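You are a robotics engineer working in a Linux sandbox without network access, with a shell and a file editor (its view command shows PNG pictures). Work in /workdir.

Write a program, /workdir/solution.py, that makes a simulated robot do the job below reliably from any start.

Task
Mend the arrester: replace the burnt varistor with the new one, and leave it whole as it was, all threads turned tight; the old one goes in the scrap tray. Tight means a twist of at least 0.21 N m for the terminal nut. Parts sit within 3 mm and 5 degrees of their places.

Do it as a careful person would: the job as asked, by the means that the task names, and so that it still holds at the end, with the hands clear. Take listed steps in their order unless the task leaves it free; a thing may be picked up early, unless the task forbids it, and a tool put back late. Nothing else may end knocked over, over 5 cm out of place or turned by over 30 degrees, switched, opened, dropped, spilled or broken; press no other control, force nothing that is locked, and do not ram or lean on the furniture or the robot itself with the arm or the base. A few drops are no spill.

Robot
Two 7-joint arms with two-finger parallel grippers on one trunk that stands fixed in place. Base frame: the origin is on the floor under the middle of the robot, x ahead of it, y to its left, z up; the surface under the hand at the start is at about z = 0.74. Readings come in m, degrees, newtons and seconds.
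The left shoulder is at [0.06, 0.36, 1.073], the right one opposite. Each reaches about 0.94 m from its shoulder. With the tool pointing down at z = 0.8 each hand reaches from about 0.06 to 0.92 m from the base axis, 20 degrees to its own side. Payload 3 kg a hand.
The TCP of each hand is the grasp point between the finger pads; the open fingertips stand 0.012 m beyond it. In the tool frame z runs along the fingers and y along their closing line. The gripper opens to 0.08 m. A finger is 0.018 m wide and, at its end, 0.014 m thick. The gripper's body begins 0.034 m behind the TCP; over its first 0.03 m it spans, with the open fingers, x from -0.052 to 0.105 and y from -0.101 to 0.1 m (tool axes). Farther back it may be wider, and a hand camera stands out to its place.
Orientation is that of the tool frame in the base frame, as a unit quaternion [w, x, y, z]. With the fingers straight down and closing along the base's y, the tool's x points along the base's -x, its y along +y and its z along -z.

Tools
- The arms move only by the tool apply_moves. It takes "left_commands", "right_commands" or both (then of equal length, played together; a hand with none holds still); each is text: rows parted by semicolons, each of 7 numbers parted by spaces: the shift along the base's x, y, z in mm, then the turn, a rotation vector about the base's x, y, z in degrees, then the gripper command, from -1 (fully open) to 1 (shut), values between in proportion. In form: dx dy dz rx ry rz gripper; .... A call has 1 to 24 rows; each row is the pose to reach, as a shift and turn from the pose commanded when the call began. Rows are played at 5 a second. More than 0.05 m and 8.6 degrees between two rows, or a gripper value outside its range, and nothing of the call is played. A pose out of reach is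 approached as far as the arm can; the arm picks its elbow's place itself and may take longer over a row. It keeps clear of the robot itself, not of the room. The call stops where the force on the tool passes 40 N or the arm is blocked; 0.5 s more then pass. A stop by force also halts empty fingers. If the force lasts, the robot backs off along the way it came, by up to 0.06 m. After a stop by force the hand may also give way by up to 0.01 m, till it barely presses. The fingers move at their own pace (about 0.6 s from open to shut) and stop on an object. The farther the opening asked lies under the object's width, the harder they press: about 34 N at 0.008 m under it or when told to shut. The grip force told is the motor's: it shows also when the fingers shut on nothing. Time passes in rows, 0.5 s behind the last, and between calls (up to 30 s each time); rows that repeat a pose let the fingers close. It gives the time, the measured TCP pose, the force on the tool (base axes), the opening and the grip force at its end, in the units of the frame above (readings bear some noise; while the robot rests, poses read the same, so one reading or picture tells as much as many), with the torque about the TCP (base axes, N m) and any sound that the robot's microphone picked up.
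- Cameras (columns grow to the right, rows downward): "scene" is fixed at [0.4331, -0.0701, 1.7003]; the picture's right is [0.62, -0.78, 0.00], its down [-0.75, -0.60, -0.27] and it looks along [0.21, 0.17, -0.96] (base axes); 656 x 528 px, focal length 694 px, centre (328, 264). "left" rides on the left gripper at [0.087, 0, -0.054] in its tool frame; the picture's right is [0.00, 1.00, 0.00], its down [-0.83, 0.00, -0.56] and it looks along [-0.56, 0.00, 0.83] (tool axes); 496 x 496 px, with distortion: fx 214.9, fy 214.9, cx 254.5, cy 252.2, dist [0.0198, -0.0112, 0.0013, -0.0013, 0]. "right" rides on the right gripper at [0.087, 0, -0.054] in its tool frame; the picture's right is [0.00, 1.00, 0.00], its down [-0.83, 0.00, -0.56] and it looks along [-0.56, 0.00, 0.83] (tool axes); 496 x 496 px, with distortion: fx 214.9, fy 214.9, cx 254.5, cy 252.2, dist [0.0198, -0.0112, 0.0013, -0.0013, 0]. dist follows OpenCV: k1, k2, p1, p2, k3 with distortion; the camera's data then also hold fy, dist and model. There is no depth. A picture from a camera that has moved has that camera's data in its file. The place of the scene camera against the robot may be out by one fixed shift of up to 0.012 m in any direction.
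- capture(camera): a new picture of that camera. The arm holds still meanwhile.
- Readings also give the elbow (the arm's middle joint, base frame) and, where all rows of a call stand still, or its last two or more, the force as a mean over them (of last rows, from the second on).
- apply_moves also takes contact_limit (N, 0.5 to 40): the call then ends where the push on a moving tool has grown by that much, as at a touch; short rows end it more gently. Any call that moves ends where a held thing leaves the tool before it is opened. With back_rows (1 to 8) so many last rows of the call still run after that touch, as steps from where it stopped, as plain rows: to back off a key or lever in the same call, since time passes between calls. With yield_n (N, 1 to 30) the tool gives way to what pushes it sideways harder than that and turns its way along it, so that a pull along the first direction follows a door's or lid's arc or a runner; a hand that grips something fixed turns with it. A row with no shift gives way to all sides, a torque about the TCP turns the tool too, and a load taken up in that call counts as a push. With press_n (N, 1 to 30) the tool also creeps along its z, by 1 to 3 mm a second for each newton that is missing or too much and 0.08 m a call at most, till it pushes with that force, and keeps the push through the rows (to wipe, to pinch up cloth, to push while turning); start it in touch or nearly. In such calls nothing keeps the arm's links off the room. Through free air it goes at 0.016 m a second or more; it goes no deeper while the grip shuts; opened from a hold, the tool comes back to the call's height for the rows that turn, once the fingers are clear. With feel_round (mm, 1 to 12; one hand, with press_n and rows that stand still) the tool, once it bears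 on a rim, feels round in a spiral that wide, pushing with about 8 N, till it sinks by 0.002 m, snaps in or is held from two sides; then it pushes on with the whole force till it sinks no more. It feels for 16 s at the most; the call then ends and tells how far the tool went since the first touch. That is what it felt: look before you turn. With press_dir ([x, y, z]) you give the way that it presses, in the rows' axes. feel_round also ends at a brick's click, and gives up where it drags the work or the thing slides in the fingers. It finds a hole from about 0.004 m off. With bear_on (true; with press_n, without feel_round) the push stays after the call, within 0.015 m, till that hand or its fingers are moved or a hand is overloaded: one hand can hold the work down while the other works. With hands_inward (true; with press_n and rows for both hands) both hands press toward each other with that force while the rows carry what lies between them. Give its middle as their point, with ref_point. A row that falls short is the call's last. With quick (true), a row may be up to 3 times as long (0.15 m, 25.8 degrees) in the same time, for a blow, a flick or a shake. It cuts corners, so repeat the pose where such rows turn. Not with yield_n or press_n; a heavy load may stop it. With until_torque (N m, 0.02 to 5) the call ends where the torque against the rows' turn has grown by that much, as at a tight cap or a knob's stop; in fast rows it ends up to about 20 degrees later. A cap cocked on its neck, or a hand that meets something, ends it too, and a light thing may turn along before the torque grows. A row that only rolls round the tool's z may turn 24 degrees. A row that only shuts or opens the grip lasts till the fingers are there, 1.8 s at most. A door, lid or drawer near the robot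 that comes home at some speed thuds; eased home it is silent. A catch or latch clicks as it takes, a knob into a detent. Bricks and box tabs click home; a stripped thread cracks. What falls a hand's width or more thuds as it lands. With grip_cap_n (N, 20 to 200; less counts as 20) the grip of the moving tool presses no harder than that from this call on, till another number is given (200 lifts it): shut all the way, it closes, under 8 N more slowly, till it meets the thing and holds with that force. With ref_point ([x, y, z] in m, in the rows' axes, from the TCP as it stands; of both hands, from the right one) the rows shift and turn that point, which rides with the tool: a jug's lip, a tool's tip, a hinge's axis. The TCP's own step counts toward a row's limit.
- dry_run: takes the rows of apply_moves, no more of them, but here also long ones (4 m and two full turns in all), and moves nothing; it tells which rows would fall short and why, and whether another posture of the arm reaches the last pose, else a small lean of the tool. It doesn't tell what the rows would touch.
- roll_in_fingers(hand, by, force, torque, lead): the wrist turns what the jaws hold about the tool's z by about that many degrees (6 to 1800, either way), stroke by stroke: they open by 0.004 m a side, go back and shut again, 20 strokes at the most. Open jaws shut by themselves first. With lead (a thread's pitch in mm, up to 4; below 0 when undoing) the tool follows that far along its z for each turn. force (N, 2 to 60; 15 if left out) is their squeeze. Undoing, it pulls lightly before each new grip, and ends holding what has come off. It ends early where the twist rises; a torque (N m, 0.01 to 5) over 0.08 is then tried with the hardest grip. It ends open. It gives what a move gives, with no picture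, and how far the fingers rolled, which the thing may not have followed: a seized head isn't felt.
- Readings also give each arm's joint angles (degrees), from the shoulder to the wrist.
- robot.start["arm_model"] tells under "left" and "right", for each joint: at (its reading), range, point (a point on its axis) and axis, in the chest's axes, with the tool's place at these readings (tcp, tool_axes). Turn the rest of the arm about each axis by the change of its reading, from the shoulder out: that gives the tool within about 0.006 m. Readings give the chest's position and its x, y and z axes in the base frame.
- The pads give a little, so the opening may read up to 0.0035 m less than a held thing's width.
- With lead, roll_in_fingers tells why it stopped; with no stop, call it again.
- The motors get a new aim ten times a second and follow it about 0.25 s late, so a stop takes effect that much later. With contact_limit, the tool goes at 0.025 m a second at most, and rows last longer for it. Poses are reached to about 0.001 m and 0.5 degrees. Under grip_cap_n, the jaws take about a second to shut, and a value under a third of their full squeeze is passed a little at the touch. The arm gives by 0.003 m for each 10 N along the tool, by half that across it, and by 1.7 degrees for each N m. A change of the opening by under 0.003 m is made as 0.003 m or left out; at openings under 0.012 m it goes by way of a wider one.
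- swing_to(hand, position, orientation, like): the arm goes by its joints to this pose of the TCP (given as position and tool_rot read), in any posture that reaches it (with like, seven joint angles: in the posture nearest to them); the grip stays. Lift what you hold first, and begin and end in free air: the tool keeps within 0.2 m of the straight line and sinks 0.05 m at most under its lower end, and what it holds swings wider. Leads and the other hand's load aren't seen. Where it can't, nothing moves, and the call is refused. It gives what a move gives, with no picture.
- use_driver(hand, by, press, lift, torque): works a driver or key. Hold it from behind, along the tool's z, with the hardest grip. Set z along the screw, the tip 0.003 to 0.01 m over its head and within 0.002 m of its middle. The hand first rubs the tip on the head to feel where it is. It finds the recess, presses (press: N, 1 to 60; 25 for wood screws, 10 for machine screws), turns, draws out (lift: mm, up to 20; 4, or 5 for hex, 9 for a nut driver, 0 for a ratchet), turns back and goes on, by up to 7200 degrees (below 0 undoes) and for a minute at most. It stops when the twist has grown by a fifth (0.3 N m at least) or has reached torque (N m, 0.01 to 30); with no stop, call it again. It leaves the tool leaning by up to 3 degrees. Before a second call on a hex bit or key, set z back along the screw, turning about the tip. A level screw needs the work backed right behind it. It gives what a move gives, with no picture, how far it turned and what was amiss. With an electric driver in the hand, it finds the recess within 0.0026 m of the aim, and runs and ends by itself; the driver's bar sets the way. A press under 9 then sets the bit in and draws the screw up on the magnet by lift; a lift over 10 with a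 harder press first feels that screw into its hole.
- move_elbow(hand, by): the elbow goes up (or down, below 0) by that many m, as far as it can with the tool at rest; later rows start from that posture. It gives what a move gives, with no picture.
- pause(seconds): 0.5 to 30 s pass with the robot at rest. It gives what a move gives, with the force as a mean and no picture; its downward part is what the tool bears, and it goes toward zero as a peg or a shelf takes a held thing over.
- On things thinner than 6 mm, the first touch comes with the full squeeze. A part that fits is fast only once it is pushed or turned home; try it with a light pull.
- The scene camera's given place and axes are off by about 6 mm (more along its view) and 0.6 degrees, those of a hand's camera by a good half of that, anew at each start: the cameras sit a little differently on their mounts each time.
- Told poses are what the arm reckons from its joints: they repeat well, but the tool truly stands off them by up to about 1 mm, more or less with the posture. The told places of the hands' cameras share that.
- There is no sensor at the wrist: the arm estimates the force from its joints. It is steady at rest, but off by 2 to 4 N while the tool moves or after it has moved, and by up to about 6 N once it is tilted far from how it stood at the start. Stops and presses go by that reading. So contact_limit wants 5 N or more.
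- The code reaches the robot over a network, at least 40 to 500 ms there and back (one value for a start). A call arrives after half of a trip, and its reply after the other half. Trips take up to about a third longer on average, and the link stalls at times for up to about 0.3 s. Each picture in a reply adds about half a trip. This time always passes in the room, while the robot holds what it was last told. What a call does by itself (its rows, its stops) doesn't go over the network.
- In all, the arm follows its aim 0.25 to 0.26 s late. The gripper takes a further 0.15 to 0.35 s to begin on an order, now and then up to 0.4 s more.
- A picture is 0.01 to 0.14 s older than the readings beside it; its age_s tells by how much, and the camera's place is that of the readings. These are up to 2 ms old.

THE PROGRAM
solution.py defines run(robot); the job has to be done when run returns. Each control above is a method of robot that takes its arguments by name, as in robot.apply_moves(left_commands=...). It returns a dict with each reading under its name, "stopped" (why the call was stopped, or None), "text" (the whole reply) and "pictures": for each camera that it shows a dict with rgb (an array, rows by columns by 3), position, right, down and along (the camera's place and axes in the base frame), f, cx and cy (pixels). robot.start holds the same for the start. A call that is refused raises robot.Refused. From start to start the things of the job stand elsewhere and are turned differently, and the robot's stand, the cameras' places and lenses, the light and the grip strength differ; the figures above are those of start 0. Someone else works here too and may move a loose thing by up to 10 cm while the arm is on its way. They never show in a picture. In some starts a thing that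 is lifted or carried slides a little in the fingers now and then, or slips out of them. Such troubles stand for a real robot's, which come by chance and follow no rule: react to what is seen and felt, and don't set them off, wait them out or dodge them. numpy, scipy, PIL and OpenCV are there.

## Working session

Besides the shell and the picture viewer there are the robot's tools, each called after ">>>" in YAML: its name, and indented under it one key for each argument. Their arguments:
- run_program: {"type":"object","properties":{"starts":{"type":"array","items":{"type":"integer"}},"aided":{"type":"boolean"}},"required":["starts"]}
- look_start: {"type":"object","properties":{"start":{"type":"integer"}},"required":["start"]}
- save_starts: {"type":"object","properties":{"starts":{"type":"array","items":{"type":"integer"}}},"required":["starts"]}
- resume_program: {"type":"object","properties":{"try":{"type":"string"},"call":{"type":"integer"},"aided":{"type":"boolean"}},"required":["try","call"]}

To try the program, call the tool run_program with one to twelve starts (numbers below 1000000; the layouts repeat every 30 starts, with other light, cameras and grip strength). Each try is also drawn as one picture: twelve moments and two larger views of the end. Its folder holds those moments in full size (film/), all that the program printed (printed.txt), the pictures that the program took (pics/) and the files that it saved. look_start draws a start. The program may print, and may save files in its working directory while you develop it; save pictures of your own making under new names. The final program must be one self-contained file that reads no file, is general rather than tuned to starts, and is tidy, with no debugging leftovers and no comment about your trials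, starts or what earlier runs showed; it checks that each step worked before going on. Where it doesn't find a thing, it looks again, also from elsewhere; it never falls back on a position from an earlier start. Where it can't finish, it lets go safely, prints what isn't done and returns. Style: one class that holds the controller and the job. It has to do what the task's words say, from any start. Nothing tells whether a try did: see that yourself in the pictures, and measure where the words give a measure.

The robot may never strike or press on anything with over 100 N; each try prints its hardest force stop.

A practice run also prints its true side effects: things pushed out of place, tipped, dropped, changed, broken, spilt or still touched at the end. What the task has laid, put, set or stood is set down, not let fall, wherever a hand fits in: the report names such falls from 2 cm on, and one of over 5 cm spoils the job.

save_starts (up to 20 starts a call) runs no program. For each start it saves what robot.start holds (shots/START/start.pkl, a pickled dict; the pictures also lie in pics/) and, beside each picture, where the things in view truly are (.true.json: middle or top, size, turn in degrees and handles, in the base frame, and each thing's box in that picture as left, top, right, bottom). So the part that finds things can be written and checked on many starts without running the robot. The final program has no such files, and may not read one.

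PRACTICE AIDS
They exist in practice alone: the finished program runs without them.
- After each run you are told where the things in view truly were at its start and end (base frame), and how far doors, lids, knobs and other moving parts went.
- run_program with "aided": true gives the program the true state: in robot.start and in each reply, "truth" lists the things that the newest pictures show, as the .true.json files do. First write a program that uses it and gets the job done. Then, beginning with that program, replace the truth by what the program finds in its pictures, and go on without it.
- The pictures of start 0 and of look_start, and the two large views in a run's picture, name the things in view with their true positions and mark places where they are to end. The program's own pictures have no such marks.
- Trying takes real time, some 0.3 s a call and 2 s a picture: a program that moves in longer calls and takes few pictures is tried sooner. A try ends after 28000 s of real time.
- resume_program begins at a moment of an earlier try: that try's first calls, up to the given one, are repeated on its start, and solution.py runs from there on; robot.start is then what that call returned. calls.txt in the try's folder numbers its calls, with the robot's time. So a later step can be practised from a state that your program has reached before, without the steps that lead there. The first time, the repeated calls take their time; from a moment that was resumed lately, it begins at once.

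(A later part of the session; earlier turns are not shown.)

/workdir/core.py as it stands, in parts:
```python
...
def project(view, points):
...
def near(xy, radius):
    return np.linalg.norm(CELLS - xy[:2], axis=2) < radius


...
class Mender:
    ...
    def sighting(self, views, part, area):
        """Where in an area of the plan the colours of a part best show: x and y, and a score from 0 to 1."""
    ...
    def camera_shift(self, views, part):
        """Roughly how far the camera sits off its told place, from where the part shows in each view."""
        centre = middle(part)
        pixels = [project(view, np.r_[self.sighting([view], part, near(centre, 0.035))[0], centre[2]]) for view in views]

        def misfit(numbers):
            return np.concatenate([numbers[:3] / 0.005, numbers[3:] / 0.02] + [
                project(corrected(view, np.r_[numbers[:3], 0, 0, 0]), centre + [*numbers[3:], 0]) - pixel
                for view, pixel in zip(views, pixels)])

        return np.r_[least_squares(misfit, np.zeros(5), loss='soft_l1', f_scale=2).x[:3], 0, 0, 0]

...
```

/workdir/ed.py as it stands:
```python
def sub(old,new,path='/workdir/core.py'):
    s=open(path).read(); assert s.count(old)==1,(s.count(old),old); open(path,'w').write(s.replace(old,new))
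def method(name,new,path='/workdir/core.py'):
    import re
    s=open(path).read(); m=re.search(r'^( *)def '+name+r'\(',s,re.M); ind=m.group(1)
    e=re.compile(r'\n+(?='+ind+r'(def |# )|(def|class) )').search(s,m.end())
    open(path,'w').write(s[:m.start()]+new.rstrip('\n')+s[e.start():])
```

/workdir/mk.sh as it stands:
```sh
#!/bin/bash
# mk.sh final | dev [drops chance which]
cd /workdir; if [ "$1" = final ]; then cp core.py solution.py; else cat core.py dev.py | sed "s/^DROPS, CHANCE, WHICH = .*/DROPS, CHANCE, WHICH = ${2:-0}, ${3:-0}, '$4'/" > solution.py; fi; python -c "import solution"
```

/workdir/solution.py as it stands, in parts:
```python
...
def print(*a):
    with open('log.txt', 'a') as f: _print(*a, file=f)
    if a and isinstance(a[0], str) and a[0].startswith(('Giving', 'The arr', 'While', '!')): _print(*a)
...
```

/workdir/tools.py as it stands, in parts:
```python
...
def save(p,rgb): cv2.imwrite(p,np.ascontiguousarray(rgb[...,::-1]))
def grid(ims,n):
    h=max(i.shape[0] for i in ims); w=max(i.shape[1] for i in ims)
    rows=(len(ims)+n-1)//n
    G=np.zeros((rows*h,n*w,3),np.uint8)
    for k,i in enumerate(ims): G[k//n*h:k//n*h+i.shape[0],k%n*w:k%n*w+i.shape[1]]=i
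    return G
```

```bash
cd /workdir && cat dev.py; awk 'length > 120 {print FILENAME": "FNR": "length}' core.py; python -m pyflakes core.py 2>&1 | head
```

```text
import pickle, traceback, time
np.set_printoptions(precision=2, suppress=True, linewidth=200)
DROPS, CHANCE, WHICH = 0, 0.0, ''
CHECK = WHICH == 'check'
_print = print
def print(*a):
    with open('log.txt', 'a') as f: _print(*a, file=f)
    if a and isinstance(a[0], str) and a[0].startswith(('Giving', 'The arr', 'While', '!')): _print(*a)
_match = match; FITS = []
def match(*a, **k):
    f = _match(*a, **k); FITS.append(f); return f
MM = np.array([1000,1000,1000,1,1,1])
class Spy:
    def __init__(s, r): s.r = r; s.start = r.start; s.Refused = r.Refused; s.n = 0
    def apply_moves(s, **k): s.n += 1; return s.r.apply_moves(**k)
    def dry_run(s, **k): s.n += 1; s.dry = s.r.dry_run(**k); return s.dry
    def capture(s, **k): s.n += 1; s.shot = s.r.capture(**k); return s.shot
class Dev(Mender):
    def __init__(s, r):
        s.k = 0; s.truth = []; s.drops = 0; super().__init__(Spy(r)); s.rng = np.random.default_rng(int(time.time()*1000) % 100000); s.rel = None
    def say(s, *a): print(f'[{s.robot.n} {s.state["t"]:.0f}s]', *a)
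    def play(s, arm, rows, goal, **o):
        try: return super().play(arm, rows, goal, **o)
        finally:
            st = s.state
            if st['stopped'] or 'press_n' in o: s.say('  play', o, (s.measured(arm, goal[3])*MM).round(1), 'F', st[arm.side+'_contact_force'], 'gap', s.gap(arm), (st['stopped'] or '')[:200].replace('the force on the tool changed by as much as was asked','touch').replace("the commanded pose now lies on the row's line, as far along as the tool got",'line'))
            s.trace(arm)
            snd = [l for l in st['text'].split('\n') if any(w in l for w in ('sound', 'thud', 'click', 'crack', 'hear'))]
            if snd: s.say('  SOUND', snd)
    def trace(s, arm):
        T = [t for t in s.state.get('truth') or [] if 'centre' in t]; p = s.measured(arm, 0); A = tool_axes(p)
        if not arm.held: s.rel = None; return
        key = arm.held.name.split()[-1]; c = [t for t in T if key in t['name'] and 'dome' not in t['name'] and np.linalg.norm(np.array(t['centre'])-p[:3]) < (.06 if key == 'housing' else .025) and ('burnt' in t['name']) == ('burnt' in arm.held.name)]
        if c:
            t = min(c, key=lambda t: np.linalg.norm(np.array(t['centre'])-p[:3])); rel = (np.array(t['centre'])-p[:3])@A*1000
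            if s.rel is not None and np.abs(rel-s.rel).max() > 3: s.say('  SLID', arm.held.name, s.rel.round(1), '->', rel.round(1), 'tilt', t['tilt'], 'at', (p*MM).round(0)); s.rel = rel
            if s.rel is None: s.rel = rel
    def glide(s, arm, goal, *a):
        try: super().glide(arm, goal, *a)
        except LookupError as e:
            if 'did not get' in str(e): s.say('  GLIDE', (goal*MM).round(1), 'miss', ((s.measured(arm, goal[3])-goal)*MM).round(1), s.state[arm.side+'_joint angles'])
            raise
    def travel(s, arm, goal):
        part = arm.held
        if part and s.drops < DROPS and WHICH in part.name and part.tilt == 0 and s.rng.random() < CHANCE and np.linalg.norm(goal[:2]-arm.aim[:2]) > .05:
            s.drops += 1; far = max(goal, arm.aim, key=lambda p: np.linalg.norm(p[:2]-s.axis)); u = s.rng.uniform(0, .4)
            xy = far[:2]*(1-u) + s.axis*u; t = s.rng.choice([-1, 1])*s.rng.uniform(35, 50)
            pose = np.r_[xy, .84, arm.aim[3], t, 0]; pose[2] = s.clear_height(arm, [pose]); super().travel(arm, pose)
            s.say('DROP', part.name, (pose*MM).round(0)); s.set_gap(arm, .08); s.play(arm, np.zeros((2, 6)), arm.aim); s.move(arm, arm.aim+[0,0,.06,0,0,0]); s.set_gap(arm, 0)
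        super().travel(arm, goal)
    def look(s, arm):
        v = super().look(arm); s.truth = s.robot.shot.get('truth', []); s.k += 1
        d = {k: x for k, x in vars(v).items() if k not in ('rgb', 'keys')}
        pickle.dump(dict(view=d, raw=s.robot.shot['pictures'][arm.side]['rgb'], truth=s.truth, pose=s.measured(arm, arm.aim[3]), gap=s.gap(arm), side=arm.side, n=s.robot.n,
                         me={k: x for k, x in vars(s).items() if k in ('parts', 'axis', 'plate', 'tray', 'arms', 'blocked_spots', 'first_survey')}, room=np.float16(s.room), mat=np.float16(s.mat)), open(f'look_{s.k:03d}.pkl', 'wb'))
        return v
    def true(s, part, c):
        key = part.name.split()[-1]
        T = [t for t in s.truth if 'centre' in t and key in t['name'] and 'dome' not in t['name'] and ('burnt' in t['name']) == ('burnt' in part.name)]
        if not T: return 'no truth'
        t = min(T, key=lambda t: np.linalg.norm(np.array(t['centre'])-c))
        return f"err {((c-t['centre'])*1000).round(1)} tilt {t.get('tilt')} yaw {t['yaw']:.0f}"
    def lean(s, axes): return f'{np.degrees(np.arccos(np.clip(axes[2,2],-1,1))):.0f}/{heading(axes[:,2]):.0f}'
    def examine(s, arm, part, *a):
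        FITS.clear()
        try: return super().examine(arm, part, *a)
        finally:
            best = sorted(FITS, key=lambda f: -f.merit); other = [f for f in best if abs(f.axes[:,2] @ best[0].axes[:,2] if part.reversible else (1+f.axes[:,2] @ best[0].axes[:,2])/2) < .9][:1]
            s.say(f'examine#{s.k}', arm.side, part.name, (middle(part)*1000).round(1), [(s.lean(f.axes), round(float(f.score), 2), round(f.merit)) for f in best[:1]+other], s.true(part, middle(part)))
    def measure(s, view, part):
        FITS.clear(); ok = super().measure(view, part)
        s.say(f'measure#{s.k}', part.name, ok, (middle(part)*1000).round(1), s.lean(part.axes), 'score', round(max(f.score for f in FITS), 2), s.true(part, middle(part))); return ok
    def height_on_rod(s, part):
        FITS.clear(); h = super().height_on_rod(part)
        s.say(f'on rod#{s.k}', part.name, None if h is None else round(h*1000, 1), 'score', round(max(f.score for f in FITS), 2), s.true(part, np.r_[s.axis, part.seat+part.height/2])); return h
    def sighting(s, views, part, *a, **k):
        r = super().sighting(views, part, *a, **k)
        if len(views) == 3 or part.place == 'tray': s.say(f'sighting#{s.k}', part.name, r[0].round(3), round(r[1], 2), s.true(part, np.r_[r[0], .75]))
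        return r
    def sight_tray(s, views):
        ok = super().sight_tray(views); T = [t for t in s.truth if t['name'] == 'scrap tray' and 'centre' in t]
        if not ok or not T or np.linalg.norm(s.tray.centre-T[0]['centre'][:2]) > .008: s.say(f'tray#{s.k}', ok, ok and s.tray.centre.round(3).tolist(), T and T[0]['centre'])
        return ok
    def best_grip(s, arm, part):
        pose, tilt = super().best_grip(arm, part)
        s.say('grip', (pose*MM).round(0), 'then', round(tilt), 'room', (s.clearances(arm, [pose], part.width+OPENING, part)[0, 1:].min()*1000).round(0)); return pose, tilt
    def resting_pose(s, arm, xy):
        pose = super().resting_pose(arm, xy)
        s.say('rest at', (pose*MM).round(0), 'room', (s.clearances(arm, [pose], arm.held.width+OPENING, arm.held)[0, 1:].min()*1000).round(0)); return pose
    def grasp(s, arm, part):
        try: super().grasp(arm, part)
        finally:
            if not (part is s.nut and arm.aim[2] > .87): s.say('grasp', arm.side, part.name, (arm.aim*MM).round(1), 'gap', s.gap(arm), 'N', s.state[arm.side+'_gripper_force'])
    def set_down(s, arm, xy, place):
        part = arm.held; super().set_down(arm, xy, place)
        if CHECK and place == 'table': s.locate(part)
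    def twist(s, arm):
        t = super().twist(arm); s.say('twist', round(t, 3), s.true(s.nut, np.r_[s.axis, .876]) if not s.truth else [x['yaw'] for x in s.state.get('truth', []) if x['name'] == 'terminal nut']); return t
    def start_thread(s, arm):
        s.say('start thread', [x['yaw'] for x in s.state.get('truth', []) if x['name'] == 'terminal nut']); return super().start_thread(arm)
    def carry(s, part, goal):
        s.say('== carry', part.name, part.place, '->', goal); return super().carry(part, goal)
def revive(robot, run, k):
    d = pickle.load(open(f'/workdir/runs/{run}/look_{k:03d}.pkl', 'rb')); s = object.__new__(Dev); vars(s).update(d['me'])
    s.robot = Spy(robot); s.state = robot.start; s.room = np.float32(d['room']); s.nut, s.housing, s.spare = s.parts[:3]; s.main = s.arms[0]
    s.k = 0; s.truth = []; s.drops = 0; s.rng = np.random.default_rng(1); s.rel = None; s.undone = []
    s.mat = np.float32(d.get('mat', d['room']))
    return s
def run(robot):
    try: Dev(robot).run()
    except Exception: print('!' + traceback.format_exc()[-900:])
core.py: 741: 121
python3.13: No module named pyflakes
```

```bash
cd /workdir && python - <<'E'
from ed import sub
sub("""        pixels = [project(view, np.r_[self.sighting([view], part, near(centre, 0.035))[0], centre[2]]) for view in views]
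""", """        area = near(centre, 0.035)
        pixels = [project(view, np.r_[self.sighting([view], part, area)[0], centre[2]]) for view in views]
""")
import ast, re, collections
src=open('core.py').read(); tree=ast.parse(src)
names=collections.Counter(re.findall(r'[A-Za-z_]\w*',src))
defs=[n.name for n in ast.walk(tree) if isinstance(n,(ast.FunctionDef,ast.ClassDef))]
defs+=[t.id for n in tree.body if isinstance(n,ast.Assign) for t in ast.walk(n) if isinstance(t,ast.Name) and isinstance(t.ctx,ast.Store)]
defs+=[a.asname or a.name for n in tree.body if isinstance(n,(ast.Import,ast.ImportFrom)) for a in n.names]
print('unused',[d for d in defs if names[d]<2])
for f in ast.walk(tree):
    if isinstance(f,ast.FunctionDef):
        st={n.id for n in ast.walk(f) if isinstance(n,ast.Name) and isinstance(n.ctx,ast.Store)}|{a.arg for a in f.args.args}
        ld={n.id for n in ast.walk(f) if isinstance(n,ast.Name) and isinstance(n.ctx,ast.Load)}
        if st-ld-{'_','self'}: print(f.name, st-ld-{'_','self'})
E
awk 'length > 120 {print FILENAME": "FNR": "length}' core.py; ./mk.sh final; cmp core.py solution.py && wc -l solution.py
```

```text
unused ['__init__']
1178 solution.py
```

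>>> run_program:
  starts: [43,44,45,46,47,48,49,54,59,39,42,31]

```text
start 43: the program ran to its end; ended at 469 s after 288 calls; force stops 0; side effects: none; picture: runs/026_start43/film.png
truly, at the start (base frame, m): varistor middle [0.749, 0.141, 0.751], turned -54.0 degrees; arrester housing middle [0.7, 0.03, 0.815], turned -90.0 degrees; terminal nut middle [0.7, 0.03, 0.876], turned -90.0 degrees; scrap tray top [0.724, -0.189, 0.743], turned -57.0 degrees; tail resistor middle [0.705, -0.37, 0.787], turned -75.0 degrees; connecting cup middle [0.62, -0.37, 0.757], turned -98.0 degrees; connecting cup middle [0.62, -0.45, 0.757], turned -70.0 degrees; scrap tray middle [0.724, -0.189, 0.757], turned -57.0 degrees; dome nut middle [0.58, 0.43, 0.752], turned -90.0 degrees; blue capacitor middle [0.79, -0.37, 0.787], turned -102.0 degrees; spark guard middle [0.72, 0.465, 0.824], turned -90.0 degrees; connecting cup middle [0.705, -0.45, 0.757], turned -105.0 degrees; support insulator middle [0.79, -0.45, 0.787], turned -82.0 degrees; connecting cup middle [0.62, -0.53, 0.757], turned -90.0 degrees
truly, at the end (base frame, m): arrester housing middle [0.7, 0.03, 0.815], turned -90.0 degrees; terminal nut middle [0.7, 0.03, 0.876], turned 122.0 degrees; burnt varistor middle [0.725, -0.18, 0.754], turned -99.0 degrees; scrap tray top [0.724, -0.189, 0.743], turned -57.0 degrees; dome nut middle [0.58, 0.43, 0.752], turned -90.0 degrees; dome nut middle [0.58, 0.505, 0.752], turned -90.0 degrees; connecting cup middle [0.62, -0.45, 0.757], turned -70.0 degrees; spark guard middle [0.72, 0.465, 0.824], turned -90.0 degrees; connecting cup middle [0.62, -0.37, 0.757], turned -98.0 degrees; connecting cup middle [0.62, -0.53, 0.757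], turned -90.0 degrees
The arrester is mended.

start 44: the program ran to its end; ended at 400 s after 230 calls; force stops 0; side effects: none; picture: runs/026_start44/film.png
truly, at the start (base frame, m): varistor middle [0.401, 0.118, 0.751], turned -7.0 degrees; arrester housing middle [0.5, 0.18, 0.815], turned -90.0 degrees; terminal nut middle [0.5, 0.18, 0.876], turned -90.0 degrees; scrap tray top [0.51, -0.043, 0.743], turned -82.0 degrees; scrap tray middle [0.51, -0.043, 0.757], turned -82.0 degrees; blue capacitor middle [0.59, -0.22, 0.787], turned -102.0 degrees; tail resistor middle [0.505, -0.22, 0.787], turned -75.0 degrees; leaflet middle [0.78, 0.194, 0.873], turned -75.0 degrees; spark guard middle [0.52, 0.615, 0.824], turned -90.0 degrees; support insulator middle [0.59, -0.3, 0.787], turned -82.0 degrees; dome nut middle [0.38, 0.58, 0.752], turned -90.0 degrees; connecting cup middle [0.42, -0.22, 0.757], turned -98.0 degrees
truly, at the end (base frame, m): varistor middle [0.5, 0.18, 0.783], turned -90.0 degrees; varistor middle [0.5, 0.18, 0.805], turned -90.0 degrees; varistor middle [0.401, 0.118, 0.751], turned -7.0 degrees; varistor middle [0.62, 0.356, 0.751], turned 64.0 degrees; arrester housing middle [0.63, 0.05, 0.791], turned 0.0 degrees; terminal nut middle [0.46, 0.31, 0.749], turned -170.0 degrees; burnt varistor middle [0.5, 0.18, 0.827], turned -85.0 degrees; scrap tray top [0.51, -0.043, 0.743], turned -82.0 degrees; spark guard middle [0.52, 0.615, 0.824], turned -90.0 degrees; connecting cup middle [0.42, -0.38, 0.757], turned -90.0 degrees; dome nut middle [0.38, 0.58, 0.752], turned -90.0 degrees; connecting cup middle [0.505, -0.38, 0.757], turned -80.0 degrees; yellow capacitor middle [0.59, -0.38, 0.787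], turned -95.0 degrees; connecting cup middle [0.42, -0.3, 0.757], turned -70.0 degrees; connecting cup middle [0.505, -0.3, 0.757], turned -105.0 degrees; support insulator middle [0.59, -0.3, 0.787], turned -82.0 degrees
Trying again: the varistor slipped out of the fingers.
Trying again: the burnt varistor slipped out of the fingers.
Trying again: the burnt varistor was not where it seemed to be.
Trying again: the burnt varistor was not where it seemed to be.
Trying again: the burnt varistor was not where it seemed to be.
Trying again: the burnt varistor was not where it seemed to be.
Trying again: the burnt varistor was not where it seemed to be.
Giving up: the burnt varistor is nowhere to be seen. Not done: scrap the burnt varistor, fit the new varistor, close the arrester, tighten the nut.

start 45: the program ran to its end; ended at 496 s after 279 calls; force stops 0; side effects: none; picture: runs/026_start45/film.png
truly, at the start (base frame, m): varistor middle [0.557, 0.11, 0.751], turned 43.0 degrees; arrester housing middle [0.65, 0.08, 0.815], turned -90.0 degrees; terminal nut middle [0.65, 0.08, 0.876], turned -90.0 degrees; scrap tray top [0.595, -0.098, 0.743], turned -124.0 degrees; dome nut middle [0.53, 0.48, 0.752], turned -90.0 degrees; tail resistor middle [0.655, -0.32, 0.787], turned -75.0 degrees; spark guard middle [0.67, 0.515, 0.824], turned -90.0 degrees; connecting cup middle [0.57, -0.32, 0.757], turned -98.0 degrees; scrap tray middle [0.595, -0.098, 0.757], turned -124.0 degrees; blue capacitor middle [0.74, -0.32, 0.787], turned -102.0 degrees; dome nut middle [0.53, 0.555, 0.752], turned -90.0 degrees; connecting cup middle [0.57, -0.4, 0.757], turned -70.0 degrees
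truly, at the end (base frame, m): arrester housing middle [0.65, 0.08, 0.815], turned -152.0 degrees; terminal nut middle [0.65, 0.08, 0.876], turned 100.0 degrees; burnt varistor middle [0.603, -0.11, 0.754], turned -170.0 degrees; scrap tray top [0.595, -0.098, 0.743], turned -124.0 degrees; dome nut middle [0.53, 0.48, 0.752], turned -90.0 degrees; spark guard middle [0.67, 0.515, 0.824], turned -90.0 degrees; connecting cup middle [0.57, -0.48, 0.757], turned -90.0 degrees; connecting cup middle [0.57, -0.4, 0.757], turned -70.0 degrees; connecting cup middle [0.57, -0.32, 0.757], turned -98.0 degrees; tail resistor middle [0.655, -0.32, 0.787], turned -75.0 degrees
Trying again: the housing is not where it was.
The arrester is mended.

start 46: the program ran to its end; ended at 476 s after 261 calls; force stops 0; side effects: none; picture: runs/026_start46/film.png
truly, at the start (base frame, m): varistor middle [0.411, 0.021, 0.751], turned -23.0 degrees; arrester housing middle [0.45, 0.13, 0.815], turned -90.0 degrees; terminal nut middle [0.45, 0.13, 0.876], turned -90.0 degrees; scrap tray top [0.502, -0.042, 0.743], turned -94.0 degrees; leaflet middle [0.704, 0.262, 0.873], turned -98.0 degrees; blue capacitor middle [0.54, -0.27, 0.787], turned -102.0 degrees; scrap tray middle [0.502, -0.042, 0.757], turned -94.0 degrees; spark guard middle [0.47, 0.565, 0.824], turned -90.0 degrees; tail resistor middle [0.455, -0.27, 0.787], turned -75.0 degrees; support insulator middle [0.54, -0.35, 0.787], turned -82.0 degrees
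truly, at the end (base frame, m): arrester housing middle [0.451, 0.13, 0.815], turned -90.0 degrees; terminal nut middle [0.45, 0.13, 0.876], turned 95.0 degrees; burnt varistor middle [0.521, -0.047, 0.754], turned -81.0 degrees; scrap tray top [0.505, -0.043, 0.743], turned -95.0 degrees; spark guard middle [0.47, 0.565, 0.824], turned -90.0 degrees; yellow capacitor middle [0.54, -0.43, 0.787], turned -95.0 degrees; connecting cup middle [0.37, -0.43, 0.757], turned -90.0 degrees; connecting cup middle [0.455, -0.43, 0.757], turned -80.0 degrees; support insulator middle [0.54, -0.35, 0.787], turned -82.0 degrees; connecting cup middle [0.37, -0.35, 0.757], turned -70.0 degrees; connecting cup middle [0.455, -0.35, 0.757], turned -105.0 degrees; tail resistor middle [0.455, -0.27, 0.787], turned -75.0 degrees; blue capacitor middle [0.54, -0.27, 0.787], turned -102.0 degrees; connecting cup middle [0.37, -0.27, 0.757], turned -98.0 degrees
The arrester is mended.

start 47: the program ran to its end; ended at 425 s after 260 calls; force stops 0; side effects: none; picture: runs/026_start47/film.png
truly, at the start (base frame, m): varistor middle [0.561, 0.141, 0.751], turned 104.0 degrees; arrester housing middle [0.55, 0.03, 0.815], turned -90.0 degrees; terminal nut middle [0.55, 0.03, 0.876], turned -90.0 degrees; scrap tray top [0.562, -0.127, 0.743], turned -115.0 degrees; spark guard middle [0.57, 0.465, 0.824], turned -90.0 degrees; blue capacitor middle [0.64, -0.37, 0.787], turned -102.0 degrees; tail resistor middle [0.555, -0.37, 0.787], turned -75.0 degrees; scrap tray middle [0.562, -0.127, 0.757], turned -115.0 degrees; leaflet middle [0.82, -0.07, 0.873], turned -110.0 degrees; support insulator middle [0.64, -0.45, 0.787], turned -82.0 degrees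; connecting cup middle [0.47, -0.37, 0.757], turned -98.0 degrees; connecting cup middle [0.555, -0.45, 0.757], turned -105.0 degrees; connecting cup middle [0.47, -0.45, 0.757], turned -70.0 degrees; yellow capacitor middle [0.64, -0.53, 0.787], turned -95.0 degrees
truly, at the end (base frame, m): arrester housing middle [0.549, 0.03, 0.815], turned -90.0 degrees; terminal nut middle [0.55, 0.03, 0.876], turned 159.0 degrees; burnt varistor middle [0.56, -0.121, 0.754], turned 50.0 degrees; scrap tray top [0.562, -0.127, 0.743], turned -115.0 degrees; spark guard middle [0.57, 0.465, 0.824], turned -90.0 degrees; dome nut middle [0.43, 0.43, 0.752], turned -90.0 degrees; dome nut middle [0.43, 0.505, 0.752], turned -90.0 degrees; connecting cup middle [0.47, -0.45, 0.757], turned -70.0 degrees; tail resistor middle [0.555, -0.37, 0.787], turned -75.0 degrees; connecting cup middle [0.47, -0.37, 0.757], turned -98.0 degrees; connecting cup middle [0.47, -0.53, 0.757], turned -90.0 degrees; connecting cup middle [0.555, -0.45, 0.757], turned -105.0 degrees; connecting cup middle [0.555, -0.53, 0.757], turned -80.0 degrees; support insulator middle [0.64, -0.45, 0.787], turned -82.0 degrees; blue capacitor middle [0.64, -0.37, 0.787], turned -102.0 degrees; yellow capacitor middle [0.64, -0.53, 0.787], turned -95.0 degrees
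The arrester is mended.

start 48: the program ran to its end; ended at 412 s after 260 calls; force stops 0; side effects: none; picture: runs/026_start48/film.png
truly, at the start (base frame, m): varistor middle [0.555, 0.153, 0.751], turned 146.0 degrees; arrester housing middle [0.6, 0.03, 0.815], turned -90.0 degrees; terminal nut middle [0.6, 0.03, 0.876], turned -90.0 degrees; scrap tray top [0.499, -0.14, 0.743], turned -91.0 degrees; tail resistor middle [0.605, -0.37, 0.787], turned -75.0 degrees; blue capacitor middle [0.69, -0.37, 0.787], turned -102.0 degrees; connecting cup middle [0.52, -0.37, 0.757], turned -98.0 degrees; support insulator middle [0.69, -0.45, 0.787], turned -82.0 degrees; scrap tray middle [0.499, -0.14, 0.757], turned -91.0 degrees; spark guard middle [0.62, 0.465, 0.824], turned -90.0 degrees; connecting cup middle [0.605, -0.45, 0.757], turned -105.0 degrees; dome nut middle [0.48, 0.43, 0.752], turned -90.0 degrees; connecting cup middle [0.52, -0.45, 0.757], turned -70.0 degrees; leaflet middle [0.816, -0.049, 0.873], turned -88.0 degrees; yellow capacitor middle [0.69, -0.53, 0.787], turned -95.0 degrees; dome nut middle [0.48, 0.505, 0.752], turned -90.0 degrees
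truly, at the end (base frame, m): arrester housing middle [0.6, 0.029, 0.815], turned -90.0 degrees; terminal nut middle [0.6, 0.03, 0.876], turned -130.0 degrees; burnt varistor middle [0.518, -0.132, 0.754], turned -50.0 degrees; scrap tray top [0.501, -0.141, 0.743], turned -91.0 degrees; spark guard middle [0.62, 0.465, 0.824], turned -90.0 degrees; dome nut middle [0.48, 0.43, 0.752], turned -90.0 degrees; dome nut middle [0.48, 0.505, 0.752], turned -90.0 degrees; connecting cup middle [0.52, -0.45, 0.757], turned -70.0 degrees; connecting cup middle [0.52, -0.37, 0.757], turned -98.0 degrees; connecting cup middle [0.52, -0.53, 0.757], turned -90.0 degrees; tail resistor middle [0.605, -0.37, 0.787], turned -75.0 degrees; connecting cup middle [0.605, -0.45, 0.757], turned -105.0 degrees; connecting cup middle [0.605, -0.53, 0.757], turned -80.0 degrees; support insulator middle [0.69, -0.45, 0.787], turned -82.0 degrees
The arrester is mended.

start 49: the program ran to its end; ended at 419 s after 257 calls; force stops 0; side effects: none; picture: runs/026_start49/film.png
truly, at the start (base frame, m): varistor middle [0.625, 0.23, 0.751], turned 62.0 degrees; arrester housing middle [0.6, 0.08, 0.815], turned -90.0 degrees; terminal nut middle [0.6, 0.08, 0.876], turned -90.0 degrees; scrap tray top [0.638, -0.08, 0.743], turned -107.0 degrees; scrap tray middle [0.638, -0.08, 0.757], turned -107.0 degrees; spark guard middle [0.62, 0.515, 0.824], turned -90.0 degrees; tail resistor middle [0.605, -0.32, 0.787], turned -75.0 degrees; blue capacitor middle [0.69, -0.32, 0.787], turned -102.0 degrees; leaflet middle [0.846, -0.01, 0.873], turned -91.0 degrees; connecting cup middle [0.52, -0.32, 0.757], turned -98.0 degrees; dome nut middle [0.48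, 0.48, 0.752], turned -90.0 degrees; support insulator middle [0.69, -0.4, 0.787], turned -82.0 degrees; connecting cup middle [0.605, -0.4, 0.757], turned -105.0 degrees; connecting cup middle [0.52, -0.4, 0.757], turned -70.0 degrees; dome nut middle [0.48, 0.555, 0.752], turned -90.0 degrees
truly, at the end (base frame, m): arrester housing middle [0.6, 0.08, 0.815], turned -90.0 degrees; terminal nut middle [0.6, 0.08, 0.876], turned 96.0 degrees; burnt varistor middle [0.635, -0.076, 0.754], turned 100.0 degrees; scrap tray top [0.639, -0.08, 0.743], turned -107.0 degrees; spark guard middle [0.62, 0.515, 0.824], turned -90.0 degrees; dome nut middle [0.48, 0.48, 0.752], turned -90.0 degrees; connecting cup middle [0.52, -0.48, 0.757], turned -90.0 degrees; connecting cup middle [0.52, -0.4, 0.757], turned -70.0 degrees; connecting cup middle [0.52, -0.32, 0.757], turned -98.0 degrees; tail resistor middle [0.605, -0.32, 0.787], turned -75.0 degrees; connecting cup middle [0.605, -0.48, 0.757], turned -80.0 degrees; connecting cup middle [0.605, -0.4, 0.757], turned -105.0 degrees; yellow capacitor middle [0.69, -0.48, 0.787], turned -95.0 degrees; support insulator middle [0.69, -0.4, 0.787], turned -82.0 degrees
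The arrester is mended.

start 54: the program ran to its end; ended at 660 s after 418 calls; force stops 0; side effects: none; picture: runs/026_start54/film.png
truly, at the start (base frame, m): varistor middle [0.702, 0.223, 0.751], turned -19.0 degrees; arrester housing middle [0.65, 0.13, 0.815], turned -90.0 degrees; terminal nut middle [0.65, 0.13, 0.876], turned -90.0 degrees; scrap tray top [0.602, -0.066, 0.743], turned -109.0 degrees; tail resistor middle [0.655, -0.27, 0.787], turned -75.0 degrees; blue capacitor middle [0.74, -0.27, 0.787], turned -102.0 degrees; dome nut middle [0.53, 0.53, 0.752], turned -90.0 degrees; scrap tray middle [0.602, -0.066, 0.757], turned -109.0 degrees; connecting cup middle [0.57, -0.27, 0.757], turned -98.0 degrees; spark guard middle [0.67, 0.565, 0.824], turned -90.0 degrees; support insulator middle [0.74, -0.35, 0.787], turned -82.0 degrees; dome nut middle [0.53, 0.605, 0.752], turned -90.0 degrees; connecting cup middle [0.655, -0.35, 0.757], turned -105.0 degrees
truly, at the end (base frame, m): arrester housing middle [0.651, 0.13, 0.815], turned -99.0 degrees; terminal nut middle [0.65, 0.13, 0.876], turned 101.0 degrees; burnt varistor middle [0.587, -0.072, 0.754], turned -10.0 degrees; scrap tray top [0.602, -0.066, 0.743], turned -109.0 degrees; connecting cup middle [0.57, -0.43, 0.757], turned -90.0 degrees; spark guard middle [0.67, 0.565, 0.824], turned -90.0 degrees; connecting cup middle [0.57, -0.35, 0.757], turned -70.0 degrees; connecting cup middle [0.57, -0.27, 0.757], turned -98.0 degrees; connecting cup middle [0.655, -0.43, 0.757], turned -80.0 degrees
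Trying again: the nut slipped out of the fingers.
The arrester is mended.

start 59: the program ran to its end; ended at 453 s after 268 calls; force stops 0; side effects: none; picture: runs/026_start59/film.png
truly, at the start (base frame, m): varistor middle [0.588, 0.227, 0.751], turned 81.0 degrees; arrester housing middle [0.55, 0.03, 0.815], turned -90.0 degrees; terminal nut middle [0.55, 0.03, 0.876], turned -90.0 degrees; scrap tray top [0.502, -0.161, 0.743], turned -84.0 degrees; scrap tray middle [0.502, -0.161, 0.757], turned -84.0 degrees; tail resistor middle [0.555, -0.37, 0.787], turned -75.0 degrees; blue capacitor middle [0.64, -0.37, 0.787], turned -102.0 degrees; spark guard middle [0.57, 0.465, 0.824], turned -90.0 degrees; connecting cup middle [0.47, -0.37, 0.757], turned -98.0 degrees; leaflet middle [0.815, 0.077, 0.873], turned -75.0 degrees; support insulator middle [0.64, -0.45, 0.787], turned -82.0 degrees; connecting cup middle [0.555, -0.45, 0.757], turned -105.0 degrees; connecting cup middle [0.47, -0.45, 0.757], turned -70.0 degrees
truly, at the end (base frame, m): arrester housing middle [0.55, 0.029, 0.815], turned -110.0 degrees; terminal nut middle [0.55, 0.03, 0.876], turned 68.0 degrees; burnt varistor middle [0.505, -0.156, 0.754], turned -50.0 degrees; scrap tray top [0.502, -0.161, 0.743], turned -84.0 degrees; spark guard middle [0.57, 0.465, 0.824], turned -90.0 degrees; dome nut middle [0.43, 0.43, 0.752], turned -90.0 degrees; connecting cup middle [0.47, -0.45, 0.757], turned -70.0 degrees; tail resistor middle [0.555, -0.37, 0.787], turned -75.0 degrees; connecting cup middle [0.47, -0.37, 0.757], turned -98.0 degrees; connecting cup middle [0.47, -0.53, 0.757], turned -90.0 degrees; connecting cup middle [0.555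, -0.45, 0.757], turned -105.0 degrees; connecting cup middle [0.555, -0.53, 0.757], turned -80.0 degrees; support insulator middle [0.64, -0.45, 0.787], turned -82.0 degrees; blue capacitor middle [0.64, -0.37, 0.787], turned -102.0 degrees; yellow capacitor middle [0.64, -0.53, 0.787], turned -95.0 degrees
The arrester is mended.

start 39: the program ran to its end; ended at 595 s after 296 calls; force stops 0; side effects: none; picture: runs/026_start39/film.png
truly, at the start (base frame, m): varistor middle [0.771, 0.118, 0.751], turned 4.0 degrees; arrester housing middle [0.7, -0.02, 0.815], turned -90.0 degrees; terminal nut middle [0.7, -0.02, 0.876], turned -90.0 degrees; scrap tray top [0.695, -0.207, 0.743], turned -72.0 degrees; tail resistor middle [0.705, -0.42, 0.787], turned -75.0 degrees; connecting cup middle [0.62, -0.42, 0.757], turned -98.0 degrees; scrap tray middle [0.695, -0.207, 0.757], turned -72.0 degrees; connecting cup middle [0.62, -0.5, 0.757], turned -70.0 degrees; blue capacitor middle [0.79, -0.42, 0.787], turned -102.0 degrees; connecting cup middle [0.705, -0.5, 0.757], turned -105.0 degrees; dome nut middle [0.58, 0.38, 0.752], turned -90.0 degrees; spark guard middle [0.72, 0.415, 0.824], turned -90.0 degrees; support insulator middle [0.79, -0.5, 0.787], turned -82.0 degrees; connecting cup middle [0.62, -0.58, 0.757], turned -90.0 degrees
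truly, at the end (base frame, m): arrester housing middle [0.7, -0.019, 0.815], turned -89.0 degrees; terminal nut middle [0.7, -0.02, 0.876], turned 136.0 degrees; burnt varistor middle [0.698, -0.198, 0.754], turned 39.0 degrees; scrap tray top [0.695, -0.207, 0.743], turned -72.0 degrees; dome nut middle [0.58, 0.455, 0.752], turned -90.0 degrees; dome nut middle [0.58, 0.38, 0.752], turned -90.0 degrees; connecting cup middle [0.62, -0.42, 0.757], turned -98.0 degrees; connecting cup middle [0.62, -0.5, 0.757], turned -70.0 degrees; spark guard middle [0.72, 0.415, 0.824], turned -90.0 degrees; connecting cup middle [0.62, -0.58, 0.757], turned -90.0 degrees
The arrester is mended.

start 42: the program ran to its end; ended at 514 s after 285 calls; force stops 0; side effects: none; picture: runs/026_start42/film.png
truly, at the start (base frame, m): varistor middle [0.598, 0.093, 0.751], turned -71.0 degrees; arrester housing middle [0.7, 0.03, 0.815], turned -90.0 degrees; terminal nut middle [0.7, 0.03, 0.876], turned -90.0 degrees; scrap tray top [0.669, -0.147, 0.743], turned -92.0 degrees; scrap tray middle [0.669, -0.147, 0.757], turned -92.0 degrees; connecting cup middle [0.62, -0.37, 0.757], turned -98.0 degrees; tail resistor middle [0.705, -0.37, 0.787], turned -75.0 degrees
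truly, at the end (base frame, m): arrester housing middle [0.7, 0.029, 0.815], turned -123.0 degrees; terminal nut middle [0.7, 0.03, 0.876], turned 100.0 degrees; burnt varistor middle [0.673, -0.151, 0.754], turned -120.0 degrees; scrap tray top [0.669, -0.147, 0.743], turned -92.0 degrees; dome nut middle [0.58, 0.43, 0.752], turned -90.0 degrees; dome nut middle [0.58, 0.505, 0.752], turned -90.0 degrees; connecting cup middle [0.62, -0.45, 0.757], turned -70.0 degrees; spark guard middle [0.72, 0.465, 0.824], turned -90.0 degrees; connecting cup middle [0.62, -0.37, 0.757], turned -98.0 degrees; connecting cup middle [0.62, -0.53, 0.757], turned -90.0 degrees
The arrester is mended.

start 31: the program ran to its end; ended at 485 s after 294 calls; force stops 0; side effects: none; picture: runs/026_start31/film.png
truly, at the start (base frame, m): varistor middle [0.77, 0.05, 0.751], turned -35.0 degrees; arrester housing middle [0.7, -0.02, 0.815], turned -90.0 degrees; terminal nut middle [0.7, -0.02, 0.876], turned -90.0 degrees; scrap tray top [0.708, -0.22, 0.743], turned -129.0 degrees; scrap tray middle [0.708, -0.22, 0.757], turned -129.0 degrees; tail resistor middle [0.705, -0.42, 0.787], turned -75.0 degrees; connecting cup middle [0.62, -0.42, 0.757], turned -98.0 degrees; blue capacitor middle [0.79, -0.42, 0.787], turned -102.0 degrees; spark guard middle [0.72, 0.415, 0.824], turned -90.0 degrees; connecting cup middle [0.62, -0.5, 0.757], turned -70.0 degrees; dome nut middle [0.58, 0.38, 0.752], turned -90.0 degrees; connecting cup middle [0.705, -0.5, 0.757], turned -105.0 degrees; support insulator middle [0.79, -0.5, 0.787], turned -82.0 degrees
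truly, at the end (base frame, m): arrester housing middle [0.7, -0.021, 0.815], turned -89.0 degrees; terminal nut middle [0.7, -0.02, 0.876], turned 103.0 degrees; burnt varistor middle [0.707, -0.214, 0.754], turned 20.0 degrees; scrap tray top [0.709, -0.22, 0.743], turned -129.0 degrees; connecting cup middle [0.62, -0.42, 0.757], turned -98.0 degrees; connecting cup middle [0.62, -0.5, 0.757], turned -70.0 degrees; connecting cup middle [0.62, -0.58, 0.757], turned -90.0 degrees
The arrester is mended.
```

```bash
cd /workdir; ls runs/026_start44 runs/026_start44/pics | head -100; sed -n 85,135p runs/026_start44/calls.txt | cut -c1-220; cat tools.py lk.py
```

```text
runs/026_start44:
calls.txt
film
film.png
pics
printed.txt
solution.py

runs/026_start44/pics:
000_left.json
000_left.png
000_right.json
000_right.png
000_scene.json
000_scene.png
004_left.json
004_left.png
006_left.json
006_left.png
009_left.json
009_left.png
011_left.json
011_left.png
015_left.json
015_left.png
018_left.json
018_left.png
022_left.json
022_left.png
096_left.json
096_left.png
113_left.json
113_left.png
118_left.json
118_left.png
130_left.json
130_left.png
132_left.json
132_left.png
134_left.json
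134_left.png
138_left.json
138_left.png
141_left.json
141_left.png
145_left.json
145_left.png
149_left.json
149_left.png
160_left.json
160_left.png
162_left.json
162_left.png
165_left.json
165_left.png
168_left.json
168_left.png
170_left.json
170_left.png
173_left.json
173_left.png
177_left.json
177_left.png
180_left.json
180_left.png
182_left.json
182_left.png
185_left.json
185_left.png
187_left.json
187_left.png
189_left.json
189_left.png
192_left.json
192_left.png
196_left.json
196_left.png
199_left.json
199_left.png
201_left.json
201_left.png
203_left.json
203_left.png
206_left.json
206_left.png
209_left.json
209_left.png
212_left.json
212_left.png
215_left.json
215_left.png
219_left.json
219_left.png
222_left.json
222_left.png
224_left.json
224_left.png
226_left.json
226_left.png
232_right.json
85 167.7 s apply_moves
86 168.9 s apply_moves
87 170.2 s apply_moves
88 170.5 s capture
89 172.9 s apply_moves
90 175.6 s apply_moves
91 176.5 s apply_moves
92 176.8 s capture
93 178.8 s apply_moves
94 179.8 s apply_moves
95 182.7 s apply_moves
96 184.2 s apply_moves
97 185.9 s apply_moves
98 187.2 s apply_moves
99 189.7 s apply_moves
100 191.2 s apply_moves
101 193.0 s apply_moves
102 193.3 s capture
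103 195.6 s apply_moves
104 195.8 s capture
105 198.1 s apply_moves
106 198.3 s capture
107 202.4 s apply_moves
108 203.4 s apply_moves
109 203.6 s capture
110 205.8 s apply_moves
111 207.6 s apply_moves
112 207.9 s capture
113 210.7 s apply_moves
114 212.5 s apply_moves
115 213.4 s apply_moves
116 213.6 s capture
117 215.6 s apply_moves
118 216.7 s apply_moves
119 216.9 s capture
120 219.3 s apply_moves
121 220.8 s apply_moves
122 223.0 s apply_moves
123 224.3 s apply_moves
124 227.1 s apply_moves
125 228.9 s apply_moves
126 230.6 s apply_moves
127 232.4 s apply_moves
128 233.3 s apply_moves
129 233.5 s capture
130 237.6 s apply_moves
131 237.8 s capture
132 240.1 s apply_moves
133 240.3 s capture
134 242.5 s apply_moves
135 243.5 s apply_moves
import pickle, json, numpy as np, cv2
def load(s): return pickle.load(open(f'/workdir/shots/{s}/start.pkl','rb'))
def truth(s):
    out=[]
    for c in ['scene','left','right']:
        out+=json.load(open(f'/workdir/shots/{s}/pics/000_{c}.true.json'))['things']
    return out
def save(p,rgb): cv2.imwrite(p,np.ascontiguousarray(rgb[...,::-1]))
def grid(ims,n):
    h=max(i.shape[0] for i in ims); w=max(i.shape[1] for i in ims)
    rows=(len(ims)+n-1)//n
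    G=np.zeros((rows*h,n*w,3),np.uint8)
    for k,i in enumerate(ims): G[k//n*h:k//n*h+i.shape[0],k%n*w:k%n*w+i.shape[1]]=i
    return G
import pickle, numpy as np, cv2, glob
from types import SimpleNamespace
import core
from core import *
from tools import save, grid
def L(run, s, k):
    d = pickle.load(open(f'/workdir/runs/{run}_start{s}/look_{k:03d}.pkl','rb'))
    v = SimpleNamespace(**d['view']); v.rgb = np.float32(d['raw'])/255; v.keys = colour_keys(v.rgb); v.hidden = vars(v).get('hidden', vars(v).get('hand_mask')); d['v'] = v
    return d
def me(d):
    m = object.__new__(Mender); vars(m).update(d['me']); m.room = np.float32(d['room']); m.mat = np.float32(d.get('mat', d['room']))
    [vars(p).setdefault('scrap', 'burnt' in p.name) for p in m.parts]; m.nut, m.housing, m.spare = m.parts[:3]; m.main = m.arms[0]; return m
def crop(v, p, r=50, k=4, keys=False, lines=None):
    c = project(v, p).round().astype(int); im = (v.rgb*255).astype(np.uint8)
    if keys:
        im = np.zeros_like(im)
        for n, col in dict(mat=(40,60,140), red=(220,30,30), green=(30,200,30), gold=(240,200,30), grey=(150,150,150)).items(): im[v.keys[n]] = col
    im = cv2.copyMakeBorder(im, r,r,r,r, cv2.BORDER_CONSTANT); c = np.clip(c,0,495)
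    im = cv2.resize(im[c[1]:c[1]+2*r, c[0]:c[0]+2*r], None, fx=k, fy=k, interpolation=cv2.INTER_CUBIC)
    for q in ([] if lines is None else project(v, lines)): cv2.circle(im, tuple(((q-c+r+.5)*k-.5).round().astype(int).tolist()), 1, (255,0,255), -1)
    return im
def tru(d, name):
    return [t for t in d['truth'] if 'centre' in t and t['name']==name]
```

View /workdir/runs/026_start44/film.png

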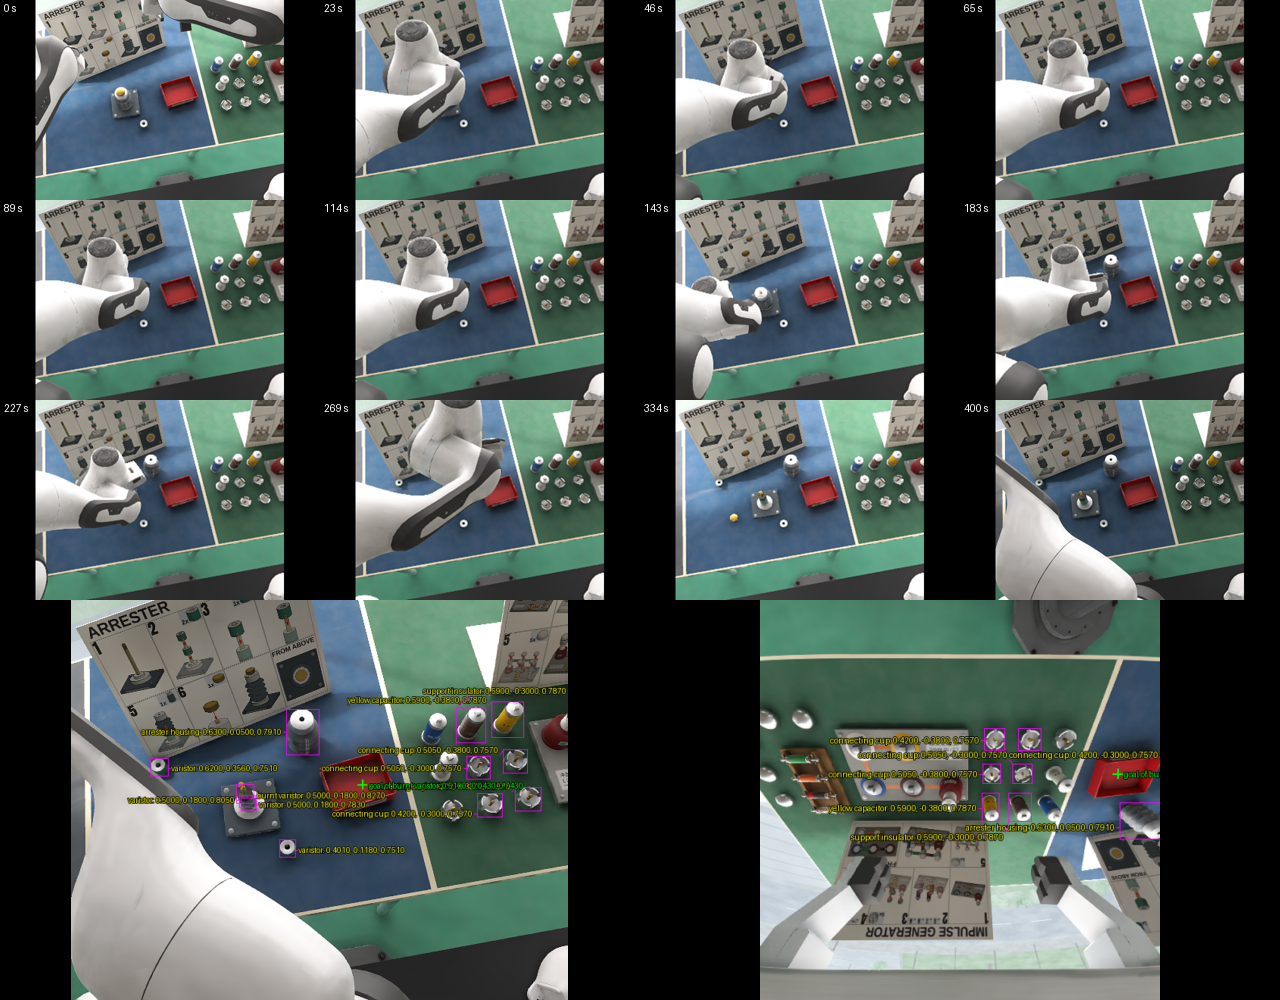

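```bash
cd /workdir && grep -n capture runs/026_start44/calls.txt | awk '{print $1,$2}' | tr '\n' ';'; echo; ls runs/026_start44/pics/*left.png | xargs -n1 basename | tr '\n' ' '; cat runs/026_start44/pics/160_left.json; python - <<'E'
import cv2, numpy as np
from tools import *
ims=[cv2.imread(f'runs/026_start44/pics/{k}_left.png')[...,::-1] for k in ('118','130','149','160','162','165')]
save('v/a.png',grid(ims,3))
E
```

```text
3:3 5.8;5:5 8.5;7:7 10.9;9:9 14.2;12:12 17.4;15:15 20.7;18:18 24.0;74:74 141.7;88:88 170.5;92:92 176.8;102:102 193.3;104:104 195.8;106:106 198.3;109:109 203.6;112:112 207.9;116:116 213.6;119:119 216.9;129:129 233.5;131:131 237.8;133:133 240.3;136:136 243.7;138:138 248.1;141:141 252.5;144:144 257.2;147:147 260.6;149:149 266.9;151:151 269.5;153:153 272.1;155:155 276.4;158:158 280.9;161:161 285.6;164:164 288.9;166:166 295.2;168:168 297.7;170:170 300.4;173:173 305.4;176:176 309.2;179:179 312.8;182:182 316.7;185:185 324.6;187:187 327.1;189:189 329.9;194:194 342.3;197:197 345.9;200:200 349.5;203:203 353.0;206:206 360.5;208:208 363.0;210:210 365.6;212:212 369.8;214:214 372.4;216:216 375.1;219:219 381.8;222:222 386.0;225:225 389.2;228:228 392.5;
000_left.png 004_left.png 006_left.png 009_left.png 011_left.png 015_left.png 018_left.png 022_left.png 096_left.png 113_left.png 118_left.png 130_left.png 132_left.png 134_left.png 138_left.png 141_left.png 145_left.png 149_left.png 160_left.png 162_left.png 165_left.png 168_left.png 170_left.png 173_left.png 177_left.png 180_left.png 182_left.png 185_left.png 187_left.png 189_left.png 192_left.png 196_left.png 199_left.png 201_left.png 203_left.png 206_left.png 209_left.png 212_left.png 215_left.png 219_left.png 222_left.png 224_left.png 226_left.png 245_left.png 247_left.png 249_left.png 251_left.png 254_left.png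 256_left.png 259_left.png 262_left.png 265_left.png 269_left.png {"position": [0.579, 0.2125, 0.9536], "right": [0.3846, -0.9231, -0.0005], "down": [-0.7622, -0.3178, 0.564], "along": [-0.5207, -0.2165, -0.8258], "f": 214.9, "cx": 254.5, "cy": 252.2, "fy": 214.9, "dist": [0.0198, -0.0112, 0.0013, -0.0013, 0], "model": "radial", "age_s": 0.05}
```

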